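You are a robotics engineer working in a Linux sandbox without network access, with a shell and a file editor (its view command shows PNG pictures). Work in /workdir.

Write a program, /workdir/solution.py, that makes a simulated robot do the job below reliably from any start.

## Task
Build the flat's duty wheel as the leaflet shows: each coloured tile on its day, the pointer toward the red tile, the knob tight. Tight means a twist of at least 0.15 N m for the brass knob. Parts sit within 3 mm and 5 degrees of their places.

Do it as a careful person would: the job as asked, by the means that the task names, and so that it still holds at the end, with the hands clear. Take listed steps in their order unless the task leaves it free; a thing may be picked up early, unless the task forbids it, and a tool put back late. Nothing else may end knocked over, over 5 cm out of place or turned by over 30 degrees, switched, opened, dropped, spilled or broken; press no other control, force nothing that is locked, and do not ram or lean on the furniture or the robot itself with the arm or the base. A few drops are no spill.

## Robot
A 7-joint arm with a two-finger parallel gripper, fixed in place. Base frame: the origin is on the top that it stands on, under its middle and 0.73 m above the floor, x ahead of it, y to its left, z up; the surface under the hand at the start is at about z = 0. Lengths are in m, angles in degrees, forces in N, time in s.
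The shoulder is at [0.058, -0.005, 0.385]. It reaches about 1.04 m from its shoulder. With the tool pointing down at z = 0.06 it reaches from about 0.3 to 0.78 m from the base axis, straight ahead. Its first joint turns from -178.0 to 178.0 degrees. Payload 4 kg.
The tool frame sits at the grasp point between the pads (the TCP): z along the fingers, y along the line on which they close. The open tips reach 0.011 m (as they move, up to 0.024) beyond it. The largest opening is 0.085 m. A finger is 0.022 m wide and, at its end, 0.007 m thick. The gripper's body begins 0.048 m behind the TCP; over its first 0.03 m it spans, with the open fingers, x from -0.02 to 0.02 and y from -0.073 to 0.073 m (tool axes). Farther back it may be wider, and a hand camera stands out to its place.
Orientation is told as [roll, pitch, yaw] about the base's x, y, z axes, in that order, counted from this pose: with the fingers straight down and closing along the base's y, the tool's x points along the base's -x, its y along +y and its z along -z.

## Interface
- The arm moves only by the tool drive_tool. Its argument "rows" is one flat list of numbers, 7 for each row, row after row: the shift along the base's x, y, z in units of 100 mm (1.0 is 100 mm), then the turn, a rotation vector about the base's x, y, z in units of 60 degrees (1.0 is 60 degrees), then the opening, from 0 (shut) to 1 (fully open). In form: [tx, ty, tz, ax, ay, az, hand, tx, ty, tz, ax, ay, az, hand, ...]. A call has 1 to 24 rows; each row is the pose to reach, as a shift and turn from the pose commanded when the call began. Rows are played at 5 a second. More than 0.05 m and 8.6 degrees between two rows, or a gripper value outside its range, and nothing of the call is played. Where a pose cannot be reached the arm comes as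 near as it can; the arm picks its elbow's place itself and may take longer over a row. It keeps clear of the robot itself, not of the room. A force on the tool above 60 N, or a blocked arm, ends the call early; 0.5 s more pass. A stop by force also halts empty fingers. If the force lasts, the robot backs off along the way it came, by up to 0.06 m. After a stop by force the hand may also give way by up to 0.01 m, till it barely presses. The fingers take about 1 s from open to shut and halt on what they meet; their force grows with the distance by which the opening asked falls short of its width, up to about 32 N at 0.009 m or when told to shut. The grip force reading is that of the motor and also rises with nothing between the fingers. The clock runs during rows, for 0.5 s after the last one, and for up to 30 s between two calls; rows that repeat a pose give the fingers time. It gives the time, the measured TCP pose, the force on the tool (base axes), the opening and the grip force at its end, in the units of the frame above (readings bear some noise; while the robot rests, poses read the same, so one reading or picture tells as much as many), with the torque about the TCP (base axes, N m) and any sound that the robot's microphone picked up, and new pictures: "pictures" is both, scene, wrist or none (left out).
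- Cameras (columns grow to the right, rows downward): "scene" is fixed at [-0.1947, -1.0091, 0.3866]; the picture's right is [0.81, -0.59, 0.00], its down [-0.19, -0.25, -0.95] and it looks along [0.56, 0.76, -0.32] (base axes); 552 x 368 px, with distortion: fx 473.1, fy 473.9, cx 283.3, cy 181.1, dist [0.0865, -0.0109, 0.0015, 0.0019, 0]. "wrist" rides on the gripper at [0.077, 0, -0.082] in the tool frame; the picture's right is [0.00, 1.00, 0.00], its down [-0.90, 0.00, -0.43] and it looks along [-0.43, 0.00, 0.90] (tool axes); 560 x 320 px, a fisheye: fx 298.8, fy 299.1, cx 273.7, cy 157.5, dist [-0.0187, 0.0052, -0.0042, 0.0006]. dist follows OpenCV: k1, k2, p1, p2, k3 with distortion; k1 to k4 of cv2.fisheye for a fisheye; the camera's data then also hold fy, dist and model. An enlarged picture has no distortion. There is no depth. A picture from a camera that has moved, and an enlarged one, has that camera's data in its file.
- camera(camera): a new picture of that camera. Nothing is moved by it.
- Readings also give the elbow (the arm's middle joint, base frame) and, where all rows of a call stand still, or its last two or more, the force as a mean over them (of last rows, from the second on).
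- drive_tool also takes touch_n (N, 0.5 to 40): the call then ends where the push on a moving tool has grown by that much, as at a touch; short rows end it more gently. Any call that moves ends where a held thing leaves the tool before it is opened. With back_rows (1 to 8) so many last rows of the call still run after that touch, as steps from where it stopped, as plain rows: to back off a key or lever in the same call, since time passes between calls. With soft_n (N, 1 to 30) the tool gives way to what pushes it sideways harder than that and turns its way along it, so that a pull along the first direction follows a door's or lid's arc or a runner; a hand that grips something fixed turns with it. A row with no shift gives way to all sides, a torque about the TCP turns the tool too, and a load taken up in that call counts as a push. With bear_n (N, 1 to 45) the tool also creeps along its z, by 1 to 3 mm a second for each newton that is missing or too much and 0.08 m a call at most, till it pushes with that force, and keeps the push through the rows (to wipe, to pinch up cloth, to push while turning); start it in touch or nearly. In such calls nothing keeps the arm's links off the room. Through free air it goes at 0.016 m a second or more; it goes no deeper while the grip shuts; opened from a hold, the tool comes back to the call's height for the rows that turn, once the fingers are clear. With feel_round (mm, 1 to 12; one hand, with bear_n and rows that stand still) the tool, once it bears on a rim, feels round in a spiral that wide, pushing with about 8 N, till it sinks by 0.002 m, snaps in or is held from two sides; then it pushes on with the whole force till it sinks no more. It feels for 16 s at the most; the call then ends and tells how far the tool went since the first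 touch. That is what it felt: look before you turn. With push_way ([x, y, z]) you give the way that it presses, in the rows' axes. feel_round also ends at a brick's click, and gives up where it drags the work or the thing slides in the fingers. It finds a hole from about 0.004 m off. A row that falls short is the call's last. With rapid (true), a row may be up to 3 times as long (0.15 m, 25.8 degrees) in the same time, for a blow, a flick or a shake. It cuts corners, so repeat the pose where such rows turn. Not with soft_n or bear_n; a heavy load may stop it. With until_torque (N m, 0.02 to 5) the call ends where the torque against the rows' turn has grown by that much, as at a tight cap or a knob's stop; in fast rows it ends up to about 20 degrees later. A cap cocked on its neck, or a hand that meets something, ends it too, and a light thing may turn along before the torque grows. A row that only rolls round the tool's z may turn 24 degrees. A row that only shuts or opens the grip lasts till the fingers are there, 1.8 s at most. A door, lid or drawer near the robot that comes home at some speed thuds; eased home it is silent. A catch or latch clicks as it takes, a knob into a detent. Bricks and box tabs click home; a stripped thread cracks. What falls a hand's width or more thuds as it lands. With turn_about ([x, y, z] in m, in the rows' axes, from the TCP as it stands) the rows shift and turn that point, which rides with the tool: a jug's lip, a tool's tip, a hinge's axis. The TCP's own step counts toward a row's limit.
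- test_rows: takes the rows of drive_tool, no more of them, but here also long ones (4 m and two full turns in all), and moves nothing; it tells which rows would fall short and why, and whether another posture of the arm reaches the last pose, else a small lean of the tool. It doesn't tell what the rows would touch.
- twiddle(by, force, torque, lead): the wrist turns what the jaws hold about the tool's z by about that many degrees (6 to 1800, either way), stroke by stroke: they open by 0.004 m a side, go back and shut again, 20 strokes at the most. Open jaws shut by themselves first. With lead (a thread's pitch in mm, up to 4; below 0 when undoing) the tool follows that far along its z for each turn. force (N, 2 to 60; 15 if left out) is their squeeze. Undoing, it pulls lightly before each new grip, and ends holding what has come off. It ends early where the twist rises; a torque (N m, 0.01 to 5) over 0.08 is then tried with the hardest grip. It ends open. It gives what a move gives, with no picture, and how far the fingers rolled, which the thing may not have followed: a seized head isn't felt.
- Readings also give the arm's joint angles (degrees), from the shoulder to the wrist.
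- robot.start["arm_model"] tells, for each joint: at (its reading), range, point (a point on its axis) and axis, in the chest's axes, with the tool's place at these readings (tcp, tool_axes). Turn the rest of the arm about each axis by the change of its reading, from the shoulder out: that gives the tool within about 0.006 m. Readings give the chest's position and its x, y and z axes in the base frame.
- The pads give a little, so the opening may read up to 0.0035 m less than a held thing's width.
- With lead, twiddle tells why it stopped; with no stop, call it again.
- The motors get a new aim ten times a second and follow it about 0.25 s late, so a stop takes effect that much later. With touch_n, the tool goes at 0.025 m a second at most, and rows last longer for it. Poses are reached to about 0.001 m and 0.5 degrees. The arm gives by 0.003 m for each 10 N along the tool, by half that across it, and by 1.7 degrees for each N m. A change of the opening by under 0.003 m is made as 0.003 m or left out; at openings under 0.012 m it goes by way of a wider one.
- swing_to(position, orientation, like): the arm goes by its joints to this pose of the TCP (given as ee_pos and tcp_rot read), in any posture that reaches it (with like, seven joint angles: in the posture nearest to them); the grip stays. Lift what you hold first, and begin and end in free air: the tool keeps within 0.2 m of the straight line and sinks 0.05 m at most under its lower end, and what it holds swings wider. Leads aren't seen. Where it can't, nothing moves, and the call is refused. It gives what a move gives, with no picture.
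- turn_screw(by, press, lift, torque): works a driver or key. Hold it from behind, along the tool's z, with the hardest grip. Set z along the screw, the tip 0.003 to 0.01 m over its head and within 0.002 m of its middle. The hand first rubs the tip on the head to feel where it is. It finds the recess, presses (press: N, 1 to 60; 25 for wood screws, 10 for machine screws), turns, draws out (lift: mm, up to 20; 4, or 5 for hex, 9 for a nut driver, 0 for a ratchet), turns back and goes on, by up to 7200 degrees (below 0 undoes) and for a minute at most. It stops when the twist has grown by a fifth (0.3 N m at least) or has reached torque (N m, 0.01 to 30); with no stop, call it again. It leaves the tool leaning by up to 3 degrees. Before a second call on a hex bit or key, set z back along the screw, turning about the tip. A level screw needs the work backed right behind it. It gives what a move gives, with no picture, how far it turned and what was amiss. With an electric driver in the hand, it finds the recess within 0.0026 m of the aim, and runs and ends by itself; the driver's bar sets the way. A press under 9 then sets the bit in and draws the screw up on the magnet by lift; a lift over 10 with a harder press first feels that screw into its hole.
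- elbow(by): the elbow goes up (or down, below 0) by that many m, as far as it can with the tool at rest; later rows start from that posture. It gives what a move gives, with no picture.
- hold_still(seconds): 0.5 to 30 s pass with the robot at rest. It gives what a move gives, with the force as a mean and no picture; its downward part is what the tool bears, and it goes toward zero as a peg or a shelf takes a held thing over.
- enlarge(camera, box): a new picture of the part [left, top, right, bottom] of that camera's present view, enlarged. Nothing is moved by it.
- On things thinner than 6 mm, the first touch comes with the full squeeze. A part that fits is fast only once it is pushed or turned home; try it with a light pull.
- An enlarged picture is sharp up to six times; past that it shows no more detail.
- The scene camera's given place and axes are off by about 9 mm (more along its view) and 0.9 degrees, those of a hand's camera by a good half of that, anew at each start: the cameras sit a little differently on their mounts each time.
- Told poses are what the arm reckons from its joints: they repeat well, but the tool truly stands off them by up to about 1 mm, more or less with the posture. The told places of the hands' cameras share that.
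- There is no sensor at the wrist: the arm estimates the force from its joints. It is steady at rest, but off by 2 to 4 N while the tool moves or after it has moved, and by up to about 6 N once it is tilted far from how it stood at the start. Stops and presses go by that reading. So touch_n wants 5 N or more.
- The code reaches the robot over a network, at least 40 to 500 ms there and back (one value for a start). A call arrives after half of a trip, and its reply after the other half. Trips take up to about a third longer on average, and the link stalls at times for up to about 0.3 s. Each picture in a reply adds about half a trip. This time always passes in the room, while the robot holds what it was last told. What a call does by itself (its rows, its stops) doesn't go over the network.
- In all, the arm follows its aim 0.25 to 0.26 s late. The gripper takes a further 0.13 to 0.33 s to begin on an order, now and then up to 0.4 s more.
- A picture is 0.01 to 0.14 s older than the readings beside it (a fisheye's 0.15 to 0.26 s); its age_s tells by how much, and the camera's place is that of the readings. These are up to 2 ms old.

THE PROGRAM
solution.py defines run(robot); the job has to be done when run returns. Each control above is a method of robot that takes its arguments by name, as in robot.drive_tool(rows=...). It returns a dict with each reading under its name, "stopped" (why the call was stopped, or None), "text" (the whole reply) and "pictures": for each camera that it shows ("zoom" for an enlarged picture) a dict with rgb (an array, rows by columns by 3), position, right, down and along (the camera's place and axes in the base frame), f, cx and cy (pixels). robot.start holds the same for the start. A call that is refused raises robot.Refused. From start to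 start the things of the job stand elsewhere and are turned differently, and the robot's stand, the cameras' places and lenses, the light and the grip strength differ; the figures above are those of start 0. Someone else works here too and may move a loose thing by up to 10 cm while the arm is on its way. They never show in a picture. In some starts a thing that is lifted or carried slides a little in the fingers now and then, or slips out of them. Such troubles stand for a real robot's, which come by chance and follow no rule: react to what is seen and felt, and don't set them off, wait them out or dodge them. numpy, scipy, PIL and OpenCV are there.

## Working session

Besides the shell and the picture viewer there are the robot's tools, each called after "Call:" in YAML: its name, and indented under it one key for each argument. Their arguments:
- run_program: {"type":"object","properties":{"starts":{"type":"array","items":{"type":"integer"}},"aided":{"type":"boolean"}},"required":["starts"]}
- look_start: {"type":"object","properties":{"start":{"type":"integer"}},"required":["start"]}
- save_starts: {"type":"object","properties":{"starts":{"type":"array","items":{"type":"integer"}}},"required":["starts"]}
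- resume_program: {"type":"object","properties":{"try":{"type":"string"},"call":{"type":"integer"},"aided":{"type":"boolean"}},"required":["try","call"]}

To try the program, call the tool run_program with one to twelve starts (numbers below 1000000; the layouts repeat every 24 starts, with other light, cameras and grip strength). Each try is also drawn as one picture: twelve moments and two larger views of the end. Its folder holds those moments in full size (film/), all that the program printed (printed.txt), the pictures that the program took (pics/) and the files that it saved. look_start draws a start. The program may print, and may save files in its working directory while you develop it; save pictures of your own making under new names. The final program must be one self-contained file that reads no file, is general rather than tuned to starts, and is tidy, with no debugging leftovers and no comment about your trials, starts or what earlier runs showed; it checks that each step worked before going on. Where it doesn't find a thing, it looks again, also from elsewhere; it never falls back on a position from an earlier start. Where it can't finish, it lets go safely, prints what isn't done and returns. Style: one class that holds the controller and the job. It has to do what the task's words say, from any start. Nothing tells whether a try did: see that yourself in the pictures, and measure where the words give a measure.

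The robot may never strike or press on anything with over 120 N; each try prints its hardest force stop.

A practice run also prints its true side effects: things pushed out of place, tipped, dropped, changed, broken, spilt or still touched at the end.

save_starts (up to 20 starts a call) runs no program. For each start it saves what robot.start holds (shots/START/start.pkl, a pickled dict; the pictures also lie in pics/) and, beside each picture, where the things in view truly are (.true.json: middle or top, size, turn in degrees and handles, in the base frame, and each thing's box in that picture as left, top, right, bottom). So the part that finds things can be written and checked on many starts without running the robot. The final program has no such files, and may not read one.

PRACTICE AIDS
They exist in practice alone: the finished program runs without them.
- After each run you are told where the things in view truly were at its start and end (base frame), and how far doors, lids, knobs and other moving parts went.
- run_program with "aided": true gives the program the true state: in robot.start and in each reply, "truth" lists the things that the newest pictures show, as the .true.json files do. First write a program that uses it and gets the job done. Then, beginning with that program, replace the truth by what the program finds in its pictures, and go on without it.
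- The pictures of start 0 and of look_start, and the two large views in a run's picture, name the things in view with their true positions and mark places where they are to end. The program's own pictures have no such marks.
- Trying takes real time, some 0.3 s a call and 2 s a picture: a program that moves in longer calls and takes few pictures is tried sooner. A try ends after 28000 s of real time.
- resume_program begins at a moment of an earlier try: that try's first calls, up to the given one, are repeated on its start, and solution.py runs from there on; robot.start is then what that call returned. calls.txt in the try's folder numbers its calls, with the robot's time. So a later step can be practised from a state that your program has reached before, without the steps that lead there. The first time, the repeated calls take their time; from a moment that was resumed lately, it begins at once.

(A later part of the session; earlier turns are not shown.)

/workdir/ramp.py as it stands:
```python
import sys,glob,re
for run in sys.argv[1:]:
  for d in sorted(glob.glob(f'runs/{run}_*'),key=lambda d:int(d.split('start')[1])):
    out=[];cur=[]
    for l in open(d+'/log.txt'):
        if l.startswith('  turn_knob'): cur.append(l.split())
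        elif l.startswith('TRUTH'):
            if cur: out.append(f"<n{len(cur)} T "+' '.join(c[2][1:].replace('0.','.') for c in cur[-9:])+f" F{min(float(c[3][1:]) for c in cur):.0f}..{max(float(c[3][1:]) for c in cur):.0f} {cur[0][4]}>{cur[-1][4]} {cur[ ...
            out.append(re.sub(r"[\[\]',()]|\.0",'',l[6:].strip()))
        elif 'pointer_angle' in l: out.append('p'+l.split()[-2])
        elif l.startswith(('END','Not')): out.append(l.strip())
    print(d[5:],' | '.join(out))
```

Call:
run_program:
  starts: [133,128,115,85,135,129]
  aided: true

```text
start 133: the program ran to its end; ended at 655 s after 261 calls; force stops 0; side effects: none; picture: runs/056_start133/film.png
truly, at the start (base frame, m): red duty tile middle [0.418, -0.523, 0.016], turned 141.0 degrees; blue duty tile middle [0.285, 0.005, 0.016], turned -102.0 degrees; white duty tile middle [0.452, -0.622, 0.016], turned -25.0 degrees; green duty tile middle [0.431, -0.138, 0.016], turned 17.0 degrees; orange duty tile middle [0.472, 0.041, 0.013], turned 147.0 degrees; purple duty tile middle [0.285, -0.525, 0.016], turned -99.0 degrees; yellow duty tile middle [0.289, -0.148, 0.016], turned 100.0 degrees; wooden collar middle [0.185, -0.125, 0.017], turned -90.0 degrees; black pointer middle [0.195, -0.642, 0.023], turned -180.0 degrees; brass knob middle [0.185, -0.015, 0.021], turned -90.0 degrees; duty wheel base middle [0.309, -0.325, 0.037], turned -90.0 degrees; grey craft mat middle [0.295, -0.325, 0.009], turned -90.0 degrees; duty wheel leaflet middle [0.634, -0.342, 0.133], turned -85.0 degrees
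truly, at the end (base frame, m): red duty tile middle [0.366, -0.325, 0.034], turned -90.0 degrees; blue duty tile middle [0.34, -0.379, 0.034], turned -142.0 degrees; white duty tile middle [0.281, -0.393, 0.034], turned 167.0 degrees; green duty tile middle [0.234, -0.355, 0.034], turned 115.0 degrees; orange duty tile middle [0.234, -0.295, 0.034], turned 64.0 degrees; purple duty tile middle [0.281, -0.257, 0.034], turned 13.0 degrees; yellow duty tile middle [0.34, -0.27, 0.034], turned -39.0 degrees; wooden collar middle [0.297, -0.325, 0.035], turned -95.0 degrees; black pointer middle [0.313, -0.325, 0.049], turned -90.0 degrees; brass knob middle [0.296, -0.325, 0.067], turned -137.0 degrees; duty wheel base middle [0.31, -0.325, 0.037], turned -90.0 degrees; grey craft mat middle [0.295, -0.325, 0.009], turned -90.0 degrees; duty wheel leaflet middle [0.634, -0.342, 0.133], turned -85.0 degrees
END t 655.4 seated 10

start 128: the program ran to its end; ended at 592 s after 255 calls; force stops 0; side effects: none; picture: runs/056_start128/film.png
truly, at the start (base frame, m): red duty tile middle [0.411, -0.515, 0.016], turned 137.0 degrees; blue duty tile middle [0.288, -0.016, 0.016], turned -40.0 degrees; white duty tile middle [0.418, -0.627, 0.016], turned -83.0 degrees; green duty tile middle [0.38, -0.125, 0.016], turned -76.0 degrees; orange duty tile middle [0.423, 0.059, 0.016], turned -27.0 degrees; purple duty tile middle [0.285, -0.525, 0.016], turned -99.0 degrees; yellow duty tile middle [0.285, -0.125, 0.016], turned -87.0 degrees; wooden collar middle [0.067, -0.325, 0.009], turned 113.0 degrees; black pointer middle [0.195, -0.642, 0.023], turned -180.0 degrees; brass knob middle [0.185, -0.015, 0.021], turned -90.0 degrees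; duty wheel base middle [0.309, -0.325, 0.037], turned -90.0 degrees; grey craft mat middle [0.295, -0.325, 0.009], turned -90.0 degrees
truly, at the end (base frame, m): red duty tile middle [0.366, -0.325, 0.034], turned -90.0 degrees; blue duty tile middle [0.339, -0.379, 0.034], turned -141.0 degrees; white duty tile middle [0.28, -0.393, 0.034], turned 167.0 degrees; green duty tile middle [0.233, -0.355, 0.034], turned 116.0 degrees; orange duty tile middle [0.233, -0.294, 0.034], turned 65.0 degrees; purple duty tile middle [0.281, -0.257, 0.034], turned 13.0 degrees; yellow duty tile middle [0.34, -0.27, 0.034], turned -39.0 degrees; wooden collar middle [0.296, -0.325, 0.035], turned 152.0 degrees; black pointer middle [0.313, -0.325, 0.049], turned -90.0 degrees; brass knob middle [0.296, -0.325, 0.067], turned -136.0 degrees; duty wheel base middle [0.31, -0.325, 0.037], turned -90.0 degrees; grey craft mat middle [0.295, -0.325, 0.009], turned -90.0 degrees; duty wheel leaflet middle [0.611, -0.34, 0.133], turned -89.0 degrees
END t 591.7 seated 10

start 115: the program ran to its end; ended at 643 s after 246 calls; force stops 0; side effects: none; picture: runs/056_start115/film.png
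truly, at the start (base frame, m): red duty tile middle [0.411, -0.527, 0.016], turned -101.0 degrees; blue duty tile middle [0.285, 0.005, 0.016], turned -102.0 degrees; white duty tile middle [0.265, -0.662, 0.016], turned 115.0 degrees; green duty tile middle [0.376, -0.108, 0.016], turned -70.0 degrees; orange duty tile middle [0.417, 0.078, 0.016], turned -44.0 degrees; purple duty tile middle [0.285, -0.525, 0.016], turned -99.0 degrees; yellow duty tile middle [0.285, -0.125, 0.016], turned -87.0 degrees; wooden collar middle [0.185, -0.125, 0.017], turned -90.0 degrees; black pointer middle [0.195, -0.642, 0.023], turned -180.0 degrees; brass knob middle [0.185, -0.015, 0.021], turned -90.0 degrees; duty wheel base middle [0.309, -0.325, 0.037], turned -90.0 degrees; grey craft mat middle [0.295, -0.325, 0.009], turned -90.0 degrees
truly, at the end (base frame, m): red duty tile middle [0.366, -0.325, 0.034], turned -90.0 degrees; blue duty tile middle [0.339, -0.38, 0.034], turned -142.0 degrees; white duty tile middle [0.28, -0.393, 0.034], turned 167.0 degrees; green duty tile middle [0.233, -0.355, 0.034], turned 115.0 degrees; orange duty tile middle [0.233, -0.295, 0.034], turned 64.0 degrees; purple duty tile middle [0.281, -0.257, 0.034], turned 13.0 degrees; yellow duty tile middle [0.339, -0.271, 0.034], turned -39.0 degrees; wooden collar middle [0.296, -0.326, 0.035], turned -101.0 degrees; black pointer middle [0.312, -0.325, 0.049], turned -90.0 degrees; brass knob middle [0.296, -0.325, 0.067], turned -143.0 degrees; duty wheel base middle [0.309, -0.325, 0.037], turned -90.0 degrees; grey craft mat middle [0.295, -0.325, 0.009], turned -90.0 degrees; duty wheel leaflet middle [0.607, -0.3, 0.133], turned -96.0 degrees
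END t 643.0 seated 10

start 85: the program ran to its end; ended at 832 s after 457 calls; force stops 0; side effects: none; picture: runs/056_start85/film.png
truly, at the start (base frame, m): red duty tile middle [0.418, -0.523, 0.016], turned 141.0 degrees; blue duty tile middle [0.285, 0.005, 0.016], turned -102.0 degrees; white duty tile middle [0.452, -0.622, 0.016], turned -25.0 degrees; green duty tile middle [0.431, -0.138, 0.016], turned 17.0 degrees; orange duty tile middle [0.472, 0.041, 0.013], turned 147.0 degrees; purple duty tile middle [0.285, -0.525, 0.016], turned -99.0 degrees; yellow duty tile middle [0.289, -0.148, 0.016], turned 100.0 degrees; wooden collar middle [0.185, -0.125, 0.017], turned -90.0 degrees; black pointer middle [0.195, -0.642, 0.023], turned -180.0 degrees; brass knob middle [0.185, -0.015, 0.021], turned -90.0 degrees; duty wheel base middle [0.309, -0.325, 0.037], turned -90.0 degrees; grey craft mat middle [0.295, -0.325, 0.009], turned -90.0 degrees
truly, at the end (base frame, m): red duty tile middle [0.369, -0.322, 0.034], turned -88.0 degrees; blue duty tile middle [0.345, -0.377, 0.034], turned -140.0 degrees; white duty tile middle [0.286, -0.392, 0.034], turned 169.0 degrees; green duty tile middle [0.238, -0.356, 0.034], turned 117.0 degrees; orange duty tile middle [0.236, -0.295, 0.034], turned 66.0 degrees; purple duty tile middle [0.282, -0.256, 0.034], turned 15.0 degrees; yellow duty tile middle [0.342, -0.268, 0.034], turned -37.0 degrees; wooden collar middle [0.3, -0.324, 0.035], turned -99.0 degrees; black pointer middle [0.317, -0.323, 0.049], turned -88.0 degrees; brass knob middle [0.299, -0.324, 0.067], turned 2.0 degrees; duty wheel base middle [0.313, -0.324, 0.037], turned -89.0 degrees; grey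 craft mat middle [0.296, -0.325, 0.009], turned -90.0 degrees; duty wheel leaflet middle [0.634, -0.342, 0.133], turned -85.0 degrees
END t 831.7 seated 10

start 135: the program ran to its end; ended at 632 s after 308 calls; force stops 0; side effects: none; picture: runs/056_start135/film.png
truly, at the start (base frame, m): red duty tile middle [0.423, -0.474, 0.016], turned -43.0 degrees; blue duty tile middle [0.314, 0.145, 0.016], turned -105.0 degrees; white duty tile middle [0.331, -0.65, 0.016], turned 18.0 degrees; green duty tile middle [0.414, -0.099, 0.016], turned 93.0 degrees; orange duty tile middle [0.451, 0.045, 0.016], turned -176.0 degrees; purple duty tile middle [0.285, -0.475, 0.016], turned -99.0 degrees; yellow duty tile middle [0.285, -0.075, 0.016], turned -87.0 degrees; wooden collar middle [0.132, -0.289, 0.017], turned 153.0 degrees; black pointer middle [0.195, -0.592, 0.023], turned -180.0 degrees; brass knob middle [0.185, 0.035, 0.021], turned -90.0 degrees; duty wheel base middle [0.309, -0.275, 0.037], turned -90.0 degrees; grey craft mat middle [0.295, -0.275, 0.009], turned -90.0 degrees; duty wheel leaflet middle [0.632, -0.271, 0.133], turned -77.0 degrees
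truly, at the end (base frame, m): red duty tile middle [0.366, -0.277, 0.034], turned -91.0 degrees; blue duty tile middle [0.339, -0.331, 0.034], turned -142.0 degrees; white duty tile middle [0.279, -0.343, 0.034], turned 166.0 degrees; green duty tile middle [0.233, -0.305, 0.034], turned 115.0 degrees; orange duty tile middle [0.233, -0.244, 0.034], turned 63.0 degrees; purple duty tile middle [0.281, -0.207, 0.034], turned 12.0 degrees; yellow duty tile middle [0.34, -0.222, 0.034], turned -40.0 degrees; wooden collar middle [0.296, -0.276, 0.035], turned 102.0 degrees; black pointer middle [0.312, -0.276, 0.049], turned -91.0 degrees; brass knob middle [0.296, -0.275, 0.067], turned -148.0 degrees; duty wheel base middle [0.309, -0.276, 0.037], turned -91.0 degrees; grey craft mat middle [0.295, -0.275, 0.009], turned -90.0 degrees; duty wheel leaflet middle [0.632, -0.271, 0.133], turned -77.0 degrees
truly, parts that move: pizza box lid flap turns from 90 (shut) to 0 (open) degrees: 0 at the start, 0 to 0 on the way, 0 at the end
END t 631.7 seated 10

start 129: the program ran to its end; ended at 650 s after 258 calls; force stops 0; side effects: none; picture: runs/056_start129/film.png
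truly, at the start (base frame, m): red duty tile middle [0.681, -0.077, 0.016], turned -79.0 degrees; blue duty tile middle [0.243, 0.195, 0.016], turned 148.0 degrees; white duty tile middle [0.653, -0.254, 0.016], turned 151.0 degrees; green duty tile middle [0.426, 0.206, 0.016], turned -134.0 degrees; orange duty tile middle [0.291, 0.322, 0.016], turned 37.0 degrees; purple duty tile middle [0.573, -0.17, 0.016], turned -54.0 degrees; yellow duty tile middle [0.327, 0.137, 0.016], turned -149.0 degrees; wooden collar middle [0.368, -0.181, 0.017], turned 3.0 degrees; black pointer middle [0.592, -0.316, 0.023], turned -135.0 degrees; brass knob middle [0.141, 0.12, 0.021], turned -45.0 degrees; duty wheel base middle [0.448, -0.012, 0.037], turned -45.0 degrees; grey craft mat middle [0.438, -0.021, 0.009], turned -45.0 degrees
truly, at the end (base frame, m): red duty tile middle [0.488, 0.028, 0.034], turned -44.0 degrees; blue duty tile middle [0.507, -0.03, 0.034], turned -96.0 degrees; white duty tile middle [0.475, -0.081, 0.034], turned -148.0 degrees; green duty tile middle [0.415, -0.088, 0.034], turned 161.0 degrees; orange duty tile middle [0.372, -0.045, 0.034], turned 110.0 degrees; purple duty tile middle [0.379, 0.015, 0.034], turned 58.0 degrees; yellow duty tile middle [0.43, 0.048, 0.034], turned 6.0 degrees; wooden collar middle [0.439, -0.022, 0.035], turned 27.0 degrees; black pointer middle [0.45, -0.009, 0.049], turned -45.0 degrees; brass knob middle [0.438, -0.022, 0.067], turned -52.0 degrees; duty wheel base middle [0.448, -0.012, 0.037], turned -45.0 degrees; grey craft mat middle [0.438, -0.021, 0.009], turned -45.0 degrees; duty wheel leaflet middle [0.682, 0.225, 0.133], turned -39.0 degrees
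END t 649.9 seated 10
```

```bash
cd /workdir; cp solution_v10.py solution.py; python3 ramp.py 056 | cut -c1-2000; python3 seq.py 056
```

```text
056_start85 nter -91 knob -77 base -90 t513 | p-0.8 | <n45 T .11 .12 .08 .04 .05 .06 .15 .11 .14 F4..9 z87.9>z86.9 o0.032>o0.032 g25.8> | nter -91 knob 169 base -90 t584 | <n45 T .04 .00 -.03 .00 .00 -.01 .02 .01 .06 F4..11 z87.8>z87.4 o0.0316>o0.0312 g25.8> | nter -91 knob 81 base -90 t647 | <n43 T .21 .19 .29 .32 .31 .34 .38 .37 .43 F5..9 z86.6>z85.1 o0.0312>o0.0312 g26.3> | nter -83 knob 3 base -88 t707 | p4.5 | <n35 T .12 .15 .05 .12 .13 .11 .12 .01 .11 F5..9 z86.9>z85.9 o0.0316>o0.0308 g26.3> | nter -83 knob 64 base -88 t760 | p4.8 | nter -88 knob 64 base -88 t774 | p0.9 | <n35 T .15 .14 .28 .47 .44 .50 .53 .53 .49 F5..9 z88.1>z85.4 o0.0316>o0.0316 g26.1> | nter -88 knob 2 base -89 t828 | p0.8 | END t 831.7 seated 10
056_start115 nter -90 knob -77 base -90 t576 | p0.1 | <n31 T .26 .15 .29 .21 .33 .47 .53 .43 .44 F5..12 z86.6>z84.5 o0.032>o0.0317 g36.5> | nter -90 knob -143 base -90 t638 | p-0.2 | END t 643.0 seated 10
056_start128 nter -90 knob -75 base -90 t500 | p0.2 | <n33 T .23 .39 .33 .18 .15 .28 .10 .23 .10 F5..11 z87.4>z83.2 o0.032>o0.0317 g19.8> | nter -90 knob -135 base -90 t555 | <n20 T .24 .32 .25 .21 .20 .10 .01 .01 .32 F5..9 z85.5>z81.7 o0.0317>o0.0307 g19.8> | nter -90 knob -136 base -90 t588 | p-0.7 | END t 591.7 seated 10
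056_start129 nter -45 knob 11 base -45 t598 | p0.2 | <n20 T -.09 .02 .19 .25 .31 .39 .47 .53 .57 F4..9 z87.4>z86.7 o0.0307>o0.0307 g37.0> | nter -45 knob -52 base -45 t646 | p0.2 | END t 649.9 seated 10
056_start133 nter -90 knob -76 base -90 t600 | p0.4 | <n26 T .17 .05 .04 .14 .18 .27 .45 .47 .52 F4..9 z87.2>z85.3 o0.032>o0.0313 g23.8> | nter -90 knob -137 base -90 t651 | p0.2 | END t 655.4 seated 10
056_start135 nter -90 knob -75 base -90 t491 | p-0.1 | <n45 T .01 .12 .12 .16 .21 .34 .42 .49 .43 F4..10 z87.0>z83.1 o0.0317>o0.0314 g32.6> | nter -91 knob -145 base -90 t558 | <n30 T .12 .07 .17 .13 .34 .34 .44 .38 .42 F4..8 z85.8>z81.8 o0.032>o0.0317 g33.2> | nter -91 knob -147 base -91 t602 | <n14 T .40 .26 .10 .08 .23 .34 .43 .60 .67 F4..8 z85.6>z84.0 o0.0317>o0.0314 g32.8> | nter -91 knob -148 base -91 t628 | p-0.9 | END t 631.7 seated 10
13
```

View /workdir/m1.png

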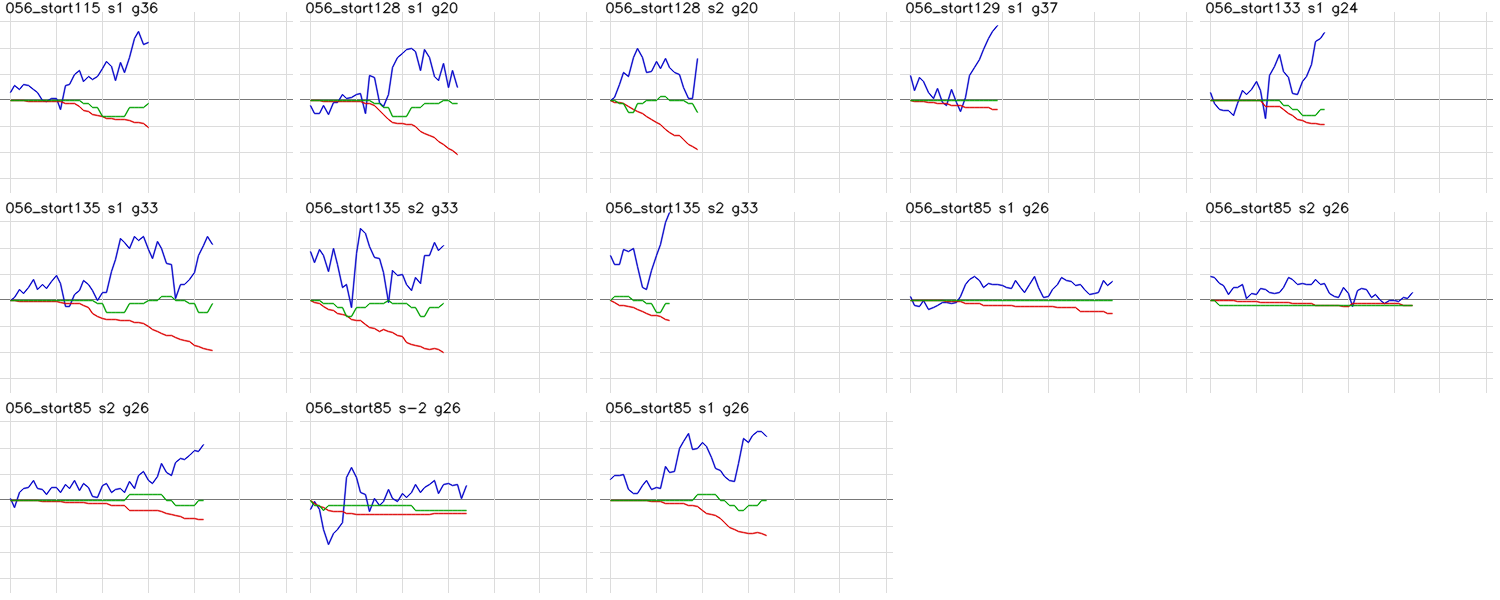

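```bash
cd /workdir; grep -n "twiddle" runs/056_start85/log.txt runs/056_start115/log.txt | cut -c1-330; sed -n 1,260p solution.py
```

```text
runs/056_start85/log.txt:328:  twiddle {'by': 720, 'force': 15, 'torque': 0.3, 'lead': 1.25} None {'fingers rolled': 720.0, 'strokes': 5, 'ee_pos': [0.2967, -0.324, 0.0946], 'tcp_rot': [0.5, 0.0, -51.4], 'opening': 0.0472, 'clock': 390.8, 'contact_force': [2.5, -0.3, 0.9]} []
runs/056_start85/log.txt:329:  twiddle {'by': 720, 'force': 15, 'torque': 0.3, 'lead': 1.25} None {'fingers rolled': 720.0, 'strokes': 5, 'ee_pos': [0.2968, -0.3239, 0.0911], 'tcp_rot': [0.4, -0.5, -52.1], 'opening': 0.0472, 'clock': 452.0, 'contact_force': [0.8, 1.7, 0.6]} []
runs/056_start85/log.txt:330:  twiddle {'by': 669.9999999999995, 'force': 15, 'torque': 0.3, 'lead': 1.25} None {'fingers rolled': 670.0, 'strokes': 5, 'ee_pos': [0.2964, -0.3236, 0.0883], 'tcp_rot': [-0.9, -1.0, -2.2], 'opening': 0.0472, 'clock': 513.3, 'contact_force': [1.6, -1.2, 2.0]} []
runs/056_start115/log.txt:335:  twiddle {'by': 720, 'force': 15, 'torque': 0.3, 'lead': 1.25} None {'fingers rolled': 720.0, 'strokes': 5, 'ee_pos': [0.2956, -0.3249, 0.0915], 'tcp_rot': [0.3, -0.1, -51.7], 'opening': 0.0461, 'clock': 452.5, 'contact_force': [-1.4, -0.4, 0.2]} []
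runs/056_start115/log.txt:336:  twiddle {'by': 720, 'force': 15, 'torque': 0.3, 'lead': 1.25} None {'fingers rolled': 720.0, 'strokes': 5, 'ee_pos': [0.2963, -0.3254, 0.0888], 'tcp_rot': [-0.8, -0.6, -51.7], 'opening': 0.0461, 'clock': 514.9, 'contact_force': [-0.8, 0.2, 0.2]} []
runs/056_start115/log.txt:337:  twiddle {'by': 669.9999999999995, 'force': 15, 'torque': 0.3, 'lead': 1.25} None {'fingers rolled': 670.0, 'strokes': 5, 'ee_pos': [0.2966, -0.3252, 0.0865], 'tcp_rot': [-1.3, 0.4, -1.5], 'opening': 0.0467, 'clock': 575.6, 'contact_force': [-1.0, -0.6, -0.8]} []
"""Builds the duty wheel: seven tiles on their days, then collar, pointer and knob.

Things are found by fitting their edges to pictures of the wrist camera, whose mounting is
first calibrated on the wheel. Poses are 4 x 4 matrices in the base frame; m, degrees and N.
"""
from functools import lru_cache
from itertools import product
from types import SimpleNamespace

import cv2
import numpy as np
from scipy.optimize import least_squares
from scipy.spatial.transform import Rotation

# ---------------------------------------------------------------- poses and solids


def shift(x=0.0, y=0.0, z=0.0):
    pose = np.eye(4)
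    pose[:3, 3] = x, y, z
    return pose


def spin(x=0.0, y=0.0, z=0.0):
    """The turn by a rotation vector in degrees."""
    pose = np.eye(4)
    pose[:3, :3] = cv2.Rodrigues(np.radians(np.array([x, y, z], float)))[0]
    return pose


def nudge(step):
    """The pose of six numbers: a shift and a rotation vector."""
    return shift(*step[:3]) @ spin(*step[3:])


def inverse(pose):
    return np.linalg.inv(pose)


def place(pose, points):
    return np.asarray(points) @ pose[:3, :3].T + pose[:3, 3]


def rotation_vector(pose):
    return Rotation.from_matrix(pose[:3, :3]).as_rotvec(degrees=True)


def numbers(pose):
    return np.r_[pose[:3, 3], rotation_vector(pose)]


def apart(a, b):
    """The distance and the angle between two poses."""
    return np.linalg.norm(a[:3, 3] - b[:3, 3]), np.linalg.norm(rotation_vector(inverse(a) @ b))


def close(a, b, distance, angle):
    return bool(np.all(np.less(apart(a, b), (distance, angle))))


def wrap(angle):
    return (angle + 180) % 360 - 180


def bearing(vector):
    return np.degrees(np.arctan2(vector[1], vector[0]))


def slant(pose):
    """The angle between a pose's z and straight up."""
    return np.degrees(np.arccos(np.clip(pose[2, 2], -1, 1)))


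def tipped(angle, toward):
    """The turn that tips straight up by an angle toward a bearing."""
    return spin(z=toward) @ spin(y=angle) @ spin(z=-toward)


def turned(pose, turn):
    """A pose turned on the spot about the base's axes."""
    result = pose.copy()
    result[:3, :3] = turn[:3, :3] @ pose[:3, :3]
    return result


def level(pose):
    """A pose tipped upright by the shortest way."""
    return turned(pose, tipped(-slant(pose), bearing(pose[:2, 2])))


def arc(radius, count, first=0.0, last=None, centre=(0.0, 0.0)):
    angles = np.radians(np.linspace(first, 360 if last is None else last, count, endpoint=last is not None))
    return np.c_[np.cos(angles), np.sin(angles)] * radius + centre


def prism(outline, low, high):
    """A convex solid over an anticlockwise outline: the points p with normals @ p <= limits."""
    outline = np.array(outline, float)
    sides = np.roll(outline, -1, 0) - outline
    outward = np.c_[sides[:, 1], -sides[:, 0]] / np.linalg.norm(sides, axis=1)[:, None]
    normals = np.vstack([np.c_[outward, np.zeros(len(sides))], [[0, 0, 1], [0, 0, -1]]])
    limits = np.r_[(outward * outline).sum(1), high, -low]
    return SimpleNamespace(outline=outline, low=low, high=high, normals=normals, limits=limits)


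def block(xs, ys, zs):
    (x0, x1), (y0, y1) = sorted(xs), sorted(ys)
    return prism([(x0, y0), (x1, y0), (x1, y1), (x0, y1)], min(zs), max(zs))


def trace(line, z, spacing, closed=True):
    """Evenly spread points along a level polygon, each with its direction: rows of six."""
    line = np.vstack([line, line[:1]]) if closed else np.array(line)
    steps = np.diff(line, axis=0)
    lengths = np.linalg.norm(steps, axis=1)
    ends = np.cumsum(lengths)
    count = max(8, int(ends[-1] / spacing))
    along = (np.arange(count) + 0.5) * ends[-1] / count
    side = np.searchsorted(ends, along)
    ways = steps[side] / lengths[side, None]
    points = line[side + 1] - ways * (ends[side] - along)[:, None]
    return np.c_[points, np.full(count, z), ways, np.zeros(count)]


def shell(solid, spacing):
    """Points all over a solid's sides."""
    ring = np.vstack([trace(solid.outline, 0, spacing)[:, :2], solid.outline])
    heights = np.linspace(solid.low, solid.high, int((solid.high - solid.low) / spacing) + 2)
    return np.vstack([np.c_[ring, np.full(len(ring), z)] for z in heights])


def gap(points, pose, solid):
    """How far the nearest of some points stays out of a solid (below 0: inside it)."""
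    return (place(inverse(pose), points) @ solid.normals.T - solid.limits).max(1).min()


def hidden(points, eye, pose, solid):
    """Which points a solid hides from an eye."""
    back = inverse(pose)
    points = place(back, points)
    rays = place(back, eye) - points
    rays /= np.linalg.norm(rays, axis=1)[:, None]
    room, rate = solid.limits - points @ solid.normals.T, rays @ solid.normals.T
    reach = room / np.where(abs(rate) < 1e-9, 1e-9, rate)
    enters = np.where(rate <= -1e-9, reach, 0).max(1).clip(0)
    leaves = np.where(rate > -1e-9, reach, np.inf).min(1)
    return leaves - enters > 0.001


def shape(solids, holes=(), spacing=0.003, **facts):
    """A thing of stacked prisms with holes right through; the last prism is its top."""
    top = solids[-1]
    lines = [trace(s.outline, z, spacing) for s in solids for z in (s.low, s.high)]
    lines += [trace(hole, z, spacing / 2) for hole in holes for z in (0.0, top.high)]
    ring = trace(top.outline, top.high, 0.005)[:, :3]
    middle = np.r_[(top.outline.max(0) + top.outline.min(0)) / 2, top.high / 2]
    centre = ring.mean(0)
    return SimpleNamespace(solids=solids, edges=np.vstack(lines), spacing=spacing, height=top.high, middle=middle,
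                           radius=np.linalg.norm(ring - middle, axis=1).max(),
                           face=np.vstack([centre + (ring - centre) * part for part in (0.5, 0.85)]), **facts)


# ---------------------------------------------------------------- the kit

# A part's origin is under the place where it is gripped, and the jaws close along its y; band is
# how low the fingertips go on it and where the middle of their hold is; doubt is the least tilt
# that one picture of it tells for sure; tilts are those at which it may come to lie.
# A tile's y points away from the stud; the pointer's x is its tip; the wheel's x is Monday.
TILE_RADIUS, POINTER_HOLE = 0.070, -0.006
TILE = shape([prism(np.vstack([[(-0.0202, -0.026), (0.0202, -0.026)],
                               arc(0.096, 9, 64.85, 115.15, (0, -TILE_RADIUS))]), 0, 0.015)],
             [arc(0.0036, 16, centre=(x, -0.004)) for x in (-0.018, 0.018)],
             width=0.052, band=(0.003, 0.009), doubt=2.5, round=False, tilts=(0, 15, 30))
COLLAR = shape([prism(arc(0.020, 36), 0, 0.018)], [arc(0.0065, 24)],
               width=0.040, band=(0.003, 0.012), doubt=2.5, round=True, tilts=(0, 15, 30, 45, 60, 90))
POINTER = shape([prism([(-0.0294, -0.0138), (0.0215, -0.0138), (0.0513, 0), (0.0215, 0.0138), (-0.0294, 0.0138)],
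                       0, 0.010)], [arc(0.00475, 20, centre=(POINTER_HOLE, 0))],
                width=0.028, band=(0.002, 0.007), doubt=6.5, round=False, tilts=(0, 15, 30))
KNOB = shape([prism(arc(0.011, 24), 0, 0.012), prism(arc(0.0156, 36), 0.012, 0.0247)], spacing=0.002,
             width=0.032, band=(0.009, 0.019), doubt=5, round=True, tilts=(0, 15, 30, 45, 68, 90, 180))

WHEEL_RADIUS, WHEEL_HEIGHT, MAT_HEIGHT, PIN_HEIGHT, STUD_HEIGHT = 0.120, 0.018, 0.008, 0.0125, 0.039
DISC = prism(arc(WHEEL_RADIUS, 96), -WHEEL_HEIGHT, 0)
HANGER = prism([(0.118, -0.0195), (0.140, -0.017), (0.147, -0.010), (0.147, 0.010), (0.140, 0.017), (0.118, 0.0195)],
               -WHEEL_HEIGHT, -0.004)
STUD, PIN = prism(arc(0.004, 8), 0, STUD_HEIGHT), prism(arc(0.003, 6), -PIN_HEIGHT, 0)
MAT = block((-0.165, 0.165), (-0.42, 0.42), (-1, -WHEEL_HEIGHT))
LEAFLET = prism([(0, 0), (0.2, 0), (0.132, 0.265)], -0.21, 0.21)

# The leaflet's steps in their order: the tiles go clockwise from Monday, which is at the hanger.
COLOURS = ("red", "blue", "white", "green", "orange", "purple", "yellow")
HUES = dict(red=3, orange=22, yellow=53, green=115, blue=219, purple=285)
SHAPES = {**{colour: TILE for colour in COLOURS}, "collar": COLLAR, "pointer": POINTER, "knob": KNOB}
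SEATS = {**{colour: spin(z=-day * 360 / 7) @ shift(x=TILE_RADIUS) @ spin(z=-90) for day, colour in enumerate(COLOURS)},
         "collar": shift(), "pointer": shift(-POINTER_HOLE, 0, COLLAR.height),
         "knob": shift(z=COLLAR.height + POINTER.height)}
PINS = {colour: place(SEATS[colour], [(x, -0.004, PIN_HEIGHT) for x in (-0.018, 0.018)]) for colour in COLOURS}


def wheel_shape(tiles=()):
    """The wheel's edges while these tiles are on it."""
    lines = [trace(DISC.outline, z, 0.006) for z in (DISC.low, DISC.high)]
    lines += [trace(HANGER.outline, HANGER.high, 0.004, closed=False), trace(arc(0.003, 16), STUD_HEIGHT, 0.001)]
    for colour in COLOURS:
        if colour in tiles:
            top = TILE.edges[TILE.edges[:, 2] > 0][::3]
            lines.append(np.c_[place(SEATS[colour], top[:, :3]), top[:, 3:] @ SEATS[colour][:3, :3].T])
        else:
            lines += [trace(arc(0.0017, 16, centre=pin[:2]), PIN_HEIGHT, 0.002) for pin in PINS[colour]]
    return SimpleNamespace(solids=[DISC], edges=np.vstack(lines), spacing=0.006, height=0.0, middle=np.zeros(3),
                           radius=0.15)


# ---------------------------------------------------------------- pictures


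def make_view(picture, mount):
    """A picture with its camera; mount is how the camera truly stands off its told pose."""
    told = shift(*picture["position"])
    told[:3, :3] = Rotation.from_matrix(np.c_[picture["right"], picture["down"], picture["along"]]).as_matrix()
    return SimpleNamespace(rgb=np.asarray(picture["rgb"], np.float32), told=told, pose=told @ mount, blockers=[],
                           focal=np.array([picture["f"], picture.get("fy", picture["f"])]),
                           centre=np.array([picture["cx"], picture["cy"]]),
                           fisheye=picture["dist"] if picture.get("model") == "fisheye" else None)


def project(view, points):
    seen = place(inverse(view.pose), points)
    if view.fisheye is None:
        return seen[..., :2] / np.maximum(seen[..., 2:], 1e-3) * view.focal + view.centre
    off = np.maximum(np.linalg.norm(seen[..., :2], axis=-1, keepdims=True), 1e-9)
    angle = np.arctan2(off, seen[..., 2:])
    bent = angle * np.polyval([*view.fisheye[::-1], 1], np.minimum(angle, 1.3) ** 2)
    return seen[..., :2] / off * bent * view.focal + view.centre


def rays(view, pixels):
    """The directions, in the base frame, of pixels of a view without distortion."""
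    flat = (pixels - view.centre) / view.focal
    return np.concatenate([flat, np.ones(flat.shape[:-1] + (1,))], -1) @ view.pose[:3, :3].T


def at_height(view, pixel, z):
    eye, ray = view.pose[:3, 3], rays(view, np.asarray(pixel, float))
    return eye + ray * (z - eye[2]) / ray[2]


def within(view, pixels, border=2):
    return ((pixels >= border) & (pixels < np.array(view.rgb.shape[1::-1]) - 1 - border)).all(-1)


def sample(image, pixels):
    grid = np.asarray(pixels, np.float32).reshape(-1, pixels.shape[-2], 2)
    values = cv2.remap(image, grid, None, cv2.INTER_LINEAR, borderMode=cv2.BORDER_REPLICATE)
    return values.reshape(pixels.shape[:-1] + image.shape[2:])


def reframe(view, target, half, scale, overhead=False):
    """The square round a point at so many m a pixel: seen straight on, or as a plan at its height."""
    eye = view.pose[:3, 3]
```

```bash
cd /workdir; sed -n 261,492p solution.py
```

```text
    way = target - eye
    off = np.degrees(np.arctan2(np.hypot(way[0], way[1]), -way[2]))
    pose = shift(*eye) @ tipped(0 if overhead else -off, bearing(way)) @ spin(x=180)
    depth = way @ pose[:3, 2]
    size = 2 * int(half / scale) + 1
    new = SimpleNamespace(pose=pose, focal=np.full(2, depth / scale), centre=np.zeros(2), fisheye=None,
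                          blockers=view.blockers)
    new.centre = size // 2 - project(new, target)
    pixels = project(view, eye + rays(new, np.dstack(np.meshgrid(np.arange(size), np.arange(size)))))
    shrink = view.focal[0] * scale / np.linalg.norm(way)
    new.rgb = sample(cv2.GaussianBlur(view.rgb, (0, 0), max(0.3, 0.4 * shrink)), pixels)
    new.known = cv2.erode(within(view, pixels).astype(np.float32), np.ones((3, 3)))
    return new


def contrasts(view):
    """For each pixel the tensor (xx, xy, yy) of how fast brightness and colour change there."""
    if not hasattr(view, "tensor"):
        tones = np.log(cv2.GaussianBlur(view.rgb, (0, 0), 0.8) + 12)
        tones = cv2.transform(tones, np.array([[0.33, 0.33, 0.33], [1.5, -1.5, 0], [0.75, 0.75, -1.5]]))
        gx, gy = (cv2.Sobel(tones, cv2.CV_32F, dx, 1 - dx, scale=1 / 8) for dx in (1, 0))
        view.tensor = np.dstack([(gx * gx).sum(2), (gx * gy).sum(2), (gy * gy).sum(2)])
    return view.tensor


def saturated(contrast):
    return contrast ** 2 / (contrast ** 2 + 0.025 ** 2)


def edge_field(view, blur):
    """For each pixel of a reframed view its edge: the normal at twice its angle, as long as it is clear."""
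    xx, xy, yy = np.moveaxis(contrasts(view), 2, 0)
    strength = np.sqrt(np.hypot(xx - yy, 2 * xy))
    crest = strength / (cv2.dilate(strength, np.ones((3, 3))) + 1e-6)
    field = np.dstack([xx - yy, 2 * xy]) * (view.known * saturated(strength) * crest ** 2 / (xx + yy + 1e-9))[..., None]
    return cv2.GaussianBlur(field, (0, 0), blur)


def visible_edges(view, thing, pose, outline=True):
    """The edge points of a thing that a view shows: in its frame, as pixels, and their normals."""
    eye = view.pose[:3, 3]
    own_eye = place(inverse(pose), eye)
    edges = [thing.edges]
    for solid in thing.solids if outline else ():
        facing = (solid.normals @ own_eye > solid.limits)[:-2]
        edges += [[[*corner, z, 0, 0, 1]] for corner in solid.outline[facing != np.roll(facing, 1)]
                  for z in np.arange(solid.low + 0.002, solid.high - 0.001, thing.spacing)]
    edges = np.vstack(edges)
    points = place(pose, edges[:, :3])
    pixels = project(view, points)
    ways = project(view, points + edges[:, 3:] @ pose[:3, :3].T * 1e-4) - pixels
    lengths = np.linalg.norm(ways, axis=1)
    shown = within(view, pixels) & (lengths > 0.25 * lengths.max())
    for where, solid in [(pose, solid) for solid in thing.solids] + view.blockers:
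        shown[shown] = ~hidden(points[shown], eye, where, solid)
    return edges[shown, :3], pixels[shown], ways[shown, ::-1] * [1, -1] / lengths[shown, None]


def match(field, pixels, normals):
    """How well edge points match an edge field at each shift, and the shift of the first score."""
    corner = pixels.min(0).astype(int)
    cells = np.round(pixels - corner).astype(int)
    template = np.zeros((*(cells.max(0)[::-1] + 1), 2), np.float32)
    doubled = np.c_[normals[:, 0] ** 2 - normals[:, 1] ** 2, 2 * normals[:, 0] * normals[:, 1]]
    np.add.at(template, (cells[:, 1], cells[:, 0]), doubled / len(cells))
    return cv2.matchTemplate(field, template, cv2.TM_CCORR), -corner


def nearby_edges(view, pixels, normals, reach):
    """Along each normal, the offsets and the clearness of the picture's four best edges."""
    steps = np.arange(-np.ceil(reach) - 1, np.ceil(reach) + 1.1, 0.5)
    line = pixels[:, None] + steps[:, None] * normals[:, None]
    sideways = normals[:, None, ::-1] * [1.5, -1.5]
    xx, xy, yy = np.moveaxis(sum(sample(contrasts(view), line + k * sideways) for k in (-1, 0, 1)) / 3, 2, 0)
    nx, ny = normals[:, :1], normals[:, 1:]
    across = xx * nx * nx + 2 * xy * nx * ny + yy * ny * ny
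    profile = np.sqrt(np.maximum(across - 2 * (xx + yy - across), 0))
    before, here, after = profile[:, :-4], profile[:, 2:-2], profile[:, 4:]
    peaks = np.where((here > profile[:, 1:-3]) & (here >= profile[:, 3:-1]), here, 0)
    offsets = steps[2:-2] + np.clip((after - before) / (2 * (2 * here - before - after) + 1e-9), -0.5, 0.5)
    best = np.argsort(-peaks, 1)[:, :4]
    peaks = np.take_along_axis(peaks, best, 1)
    return np.take_along_axis(offsets, best, 1), saturated(peaks) * np.sqrt(peaks / (peaks[:, :1] + 1e-9))


def refine(view, thing, pose, freedom, reach=0.002):
    """Draws a pose onto the picture's edges; gives the share of its edges found there, and the pose.

    freedom: how far it may go along and about the thing's own axes, as six standard deviations.
    """
    start, freedom = pose, np.array(freedom, float)
    per_metre = view.focal[0] / np.linalg.norm(place(pose, thing.middle) - view.pose[:3, 3])
    finest = max(0.9, 0.0003 * per_metre)
    probes = np.array([1e-4, 1e-4, 1e-4, 0.1, 0.1, 0.1])
    score = 0.0
    for spread in np.geomspace(max(reach * per_metre, finest), finest, 4):
        points, pixels, normals = visible_edges(view, thing, pose)
        if len(points) < 20:
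            return 0.0, pose
        offsets, clearness = nearby_edges(view, pixels, normals, 2.5 * spread)

        def moved(trial):
            return ((project(view, place(trial, points)) - pixels) * normals).sum(1)

        slopes = np.array([moved(pose @ nudge(probe)) for probe in np.diag(probes)]).T / probes * freedom
        for _ in range(5):
            errors = offsets - moved(pose)[:, None]
            likeness = clearness * np.exp(-0.5 * (errors / spread) ** 2)
            weights = likeness / (likeness.sum(1, keepdims=True) + 0.15) / spread ** 2
            gone = numbers(inverse(start) @ pose) / freedom
            step = np.linalg.solve(slopes.T * weights.sum(1) @ slopes + np.eye(6),
                                   slopes.T @ (weights * errors).sum(1) - gone)
            pose = pose @ nudge(step * freedom)
        score = likeness.max(1).mean()
    return score, pose


def locate(view, thing, guesses, reach, freedom, tries=4, bias=0.004, colour=None):
    """The best fit of a thing near some guessed poses, which are first slid over the picture.

    bias: what each degree of tilt from the first guess costs a fit.
    colour: a part's name; the guesses are then slid only to where the picture has its colour.
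    """
    def merit(score, pose):
        return score - bias * min(25, slant(inverse(guesses[0]) @ pose))

    scale = thing.radius / (50 if reach < 0.05 else 22)
    patch = reframe(view, place(guesses[0], thing.middle), 1.3 * thing.radius + reach, scale)
    field, slid = edge_field(patch, 1.0), []
    allowed = np.hypot(*np.indices(field.shape[:2]) - len(field) // 2) * scale <= reach
    if colour:
        allowed &= cv2.GaussianBlur(np.float32(has_colour(colour, patch.rgb)), (0, 0), 6) > 0.35
    for guess in guesses:
        _, pixels, normals = visible_edges(patch, thing, guess)
        if len(pixels) >= 20:
            scores, first = match(field, pixels, normals)
            middle = place(guess, thing.middle)
            first = first + project(patch, middle)
            scores *= np.roll(allowed, -np.round(first).astype(int), (1, 0))[:scores.shape[0], :scores.shape[1]]
            _, score, _, best = cv2.minMaxLoc(scores)
            if score > 0:
                pose = shift(*at_height(patch, first + best, middle[2]) - middle) @ guess
                slid.append((merit(score, pose), first + best, pose))
    if not slid:
        return 0.0, guesses[0]
    merits, spots, poses = map(np.array, zip(*slid))
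    # Each better guess at the same spot costs a little, so that other spots get their try too.
    rivals = ((np.linalg.norm(spots[:, None] - spots, axis=2) < 12) & (merits[:, None] < merits)).sum(1)
    chosen = poses[np.argsort(0.03 * rivals - merits)[:tries]]
    return max((refine(view, thing, pose, freedom, 2 * scale) for pose in chosen), key=lambda fit: merit(*fit))


def scan(view, thing, centre, half, scale, yaws, count):
    """The poses, best first, at which the outline of an upright thing at the centre's height may be seen."""
    top = np.r_[centre[:2], centre[2] + thing.height]
    plan = reframe(view, top, half, scale, overhead=True)
    field = edge_field(plan, 0.8)
    edges = thing.edges[abs(thing.edges[:, 2] - thing.height) < 1e-6]
    best, best_yaw = np.zeros((2, *field.shape[:2]), np.float32)
    for yaw in yaws:
        pose = shift(*centre) @ spin(z=yaw)
        ways = edges[:, 3:] @ pose[:3, :3].T
        scores, first = match(field, project(plan, place(pose, edges[:, :3])), ways[:, 1::-1])
        column, row = first + len(field) // 2
        window = np.s_[row:row + scores.shape[0], column:column + scores.shape[1]]
        best_yaw[window][scores > best[window]] = yaw
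        best[window] = np.maximum(best[window], scores)
    found = []
    for _ in range(count):
        _, score, _, pixel = cv2.minMaxLoc(best)
        spot = at_height(plan, pixel, top[2])
        found.append((score, shift(spot[0], spot[1], centre[2]) @ spin(z=best_yaw[pixel[::-1]])))
        cv2.circle(best, pixel, int(0.6 * thing.radius / scale), 0, -1)
    return found


def solve_mount(sights, marks, guess):
    """From views and their pixels of a level thing's marks: the pixels missed, the camera's mount, the thing's pose."""
    spread = np.array([0.008] * 3 + [0.7] * 3 + [0.05, 0.05, 0.0007, 0.1, 0.1, 5])

    def misses(values):
        points = place(guess @ nudge(values[6:]), marks)
        for view, _ in sights:
            view.pose = view.told @ nudge(values[:6])
        return np.ravel([project(view, points) - pixels for view, pixels in sights])

    fit = least_squares(lambda scaled: np.r_[misses(scaled * spread) * 2 / np.sqrt(len(marks)), scaled], np.zeros(12))
    values = fit.x * spread
    return np.sqrt(np.mean(misses(values) ** 2)), nudge(values[:6]), guess @ nudge(values[6:])


def has_colour(name, rgb):
    """Which pixels have the colour of a part."""
    hue, saturation, value = np.moveaxis(cv2.cvtColor(np.float32(rgb / 255), cv2.COLOR_RGB2HSV), 2, 0)
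    if name == "collar":
        return (8 < hue) & (hue < 28) & (saturation > 0.12) & (value < 0.75)
    if name == "knob":
        return (15 < hue) & (hue < 60) & (saturation > 0.45)
    if name == "pointer":
        return (saturation < 0.35) & (value < 0.65)
    # The lamps give white a warm tint.
    white = abs(saturation * np.exp(1j * np.radians(hue - 38)) - 0.07) < 0.165
    if name == "white":
        return white
    return ~white & (abs(wrap(hue - HUES[name])) <= np.min([abs(wrap(hue - other)) for other in HUES.values()], 0))


def name_of(view, thing, pose):
    """The name of a part of this shape and of the colour seen there, or None if the kit has none."""
    points = thing.face if slant(pose) < 45 else (thing.face + thing.middle) / 2
    rgb = np.median(sample(view.rgb, project(view, place(pose, points))), 0)[None, None]
    return next((name for name in SHAPES if SHAPES[name] is thing and has_colour(name, rgb).all()), None)


def find_leaflet(view, guess):
    """How clearly, and at which pose near a guess, the border of the leaflet's white sheet is seen."""
    paper = cv2.GaussianBlur(view.rgb.min(2), (0, 0), 1)
    slope = LEAFLET.outline[2] / np.linalg.norm(LEAFLET.outline[2])

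    def border(inset):
        spots = [(inset, across) for across in np.linspace(-0.2, 0.2, 15)]
        spots += [(up, side * (LEAFLET.high - inset)) for up in np.linspace(0.01, 0.2, 8) for side in (1, -1)]
        return np.array([(up * slope[0], across, up * slope[1]) for up, across in spots])

    steps = np.arange(-0.25, 0.25, 0.008)
    grid, fits = np.array(list(product(steps, steps, [0])))[:, None], []
    for yaw in range(-40, 41, 2):
        pose = guess @ spin(z=yaw)
        inner, outer = (sample(paper, project(view, place(pose, border(inset)) + grid)) for inset in (0.008, -0.008))
        scores = np.tanh((inner - outer) / 60).mean(1)
        fits.append((scores.max(), shift(*grid[scores.argmax(), 0]) @ pose @ spin(x=90)))
    return max(fits, key=lambda fit: fit[0])
```

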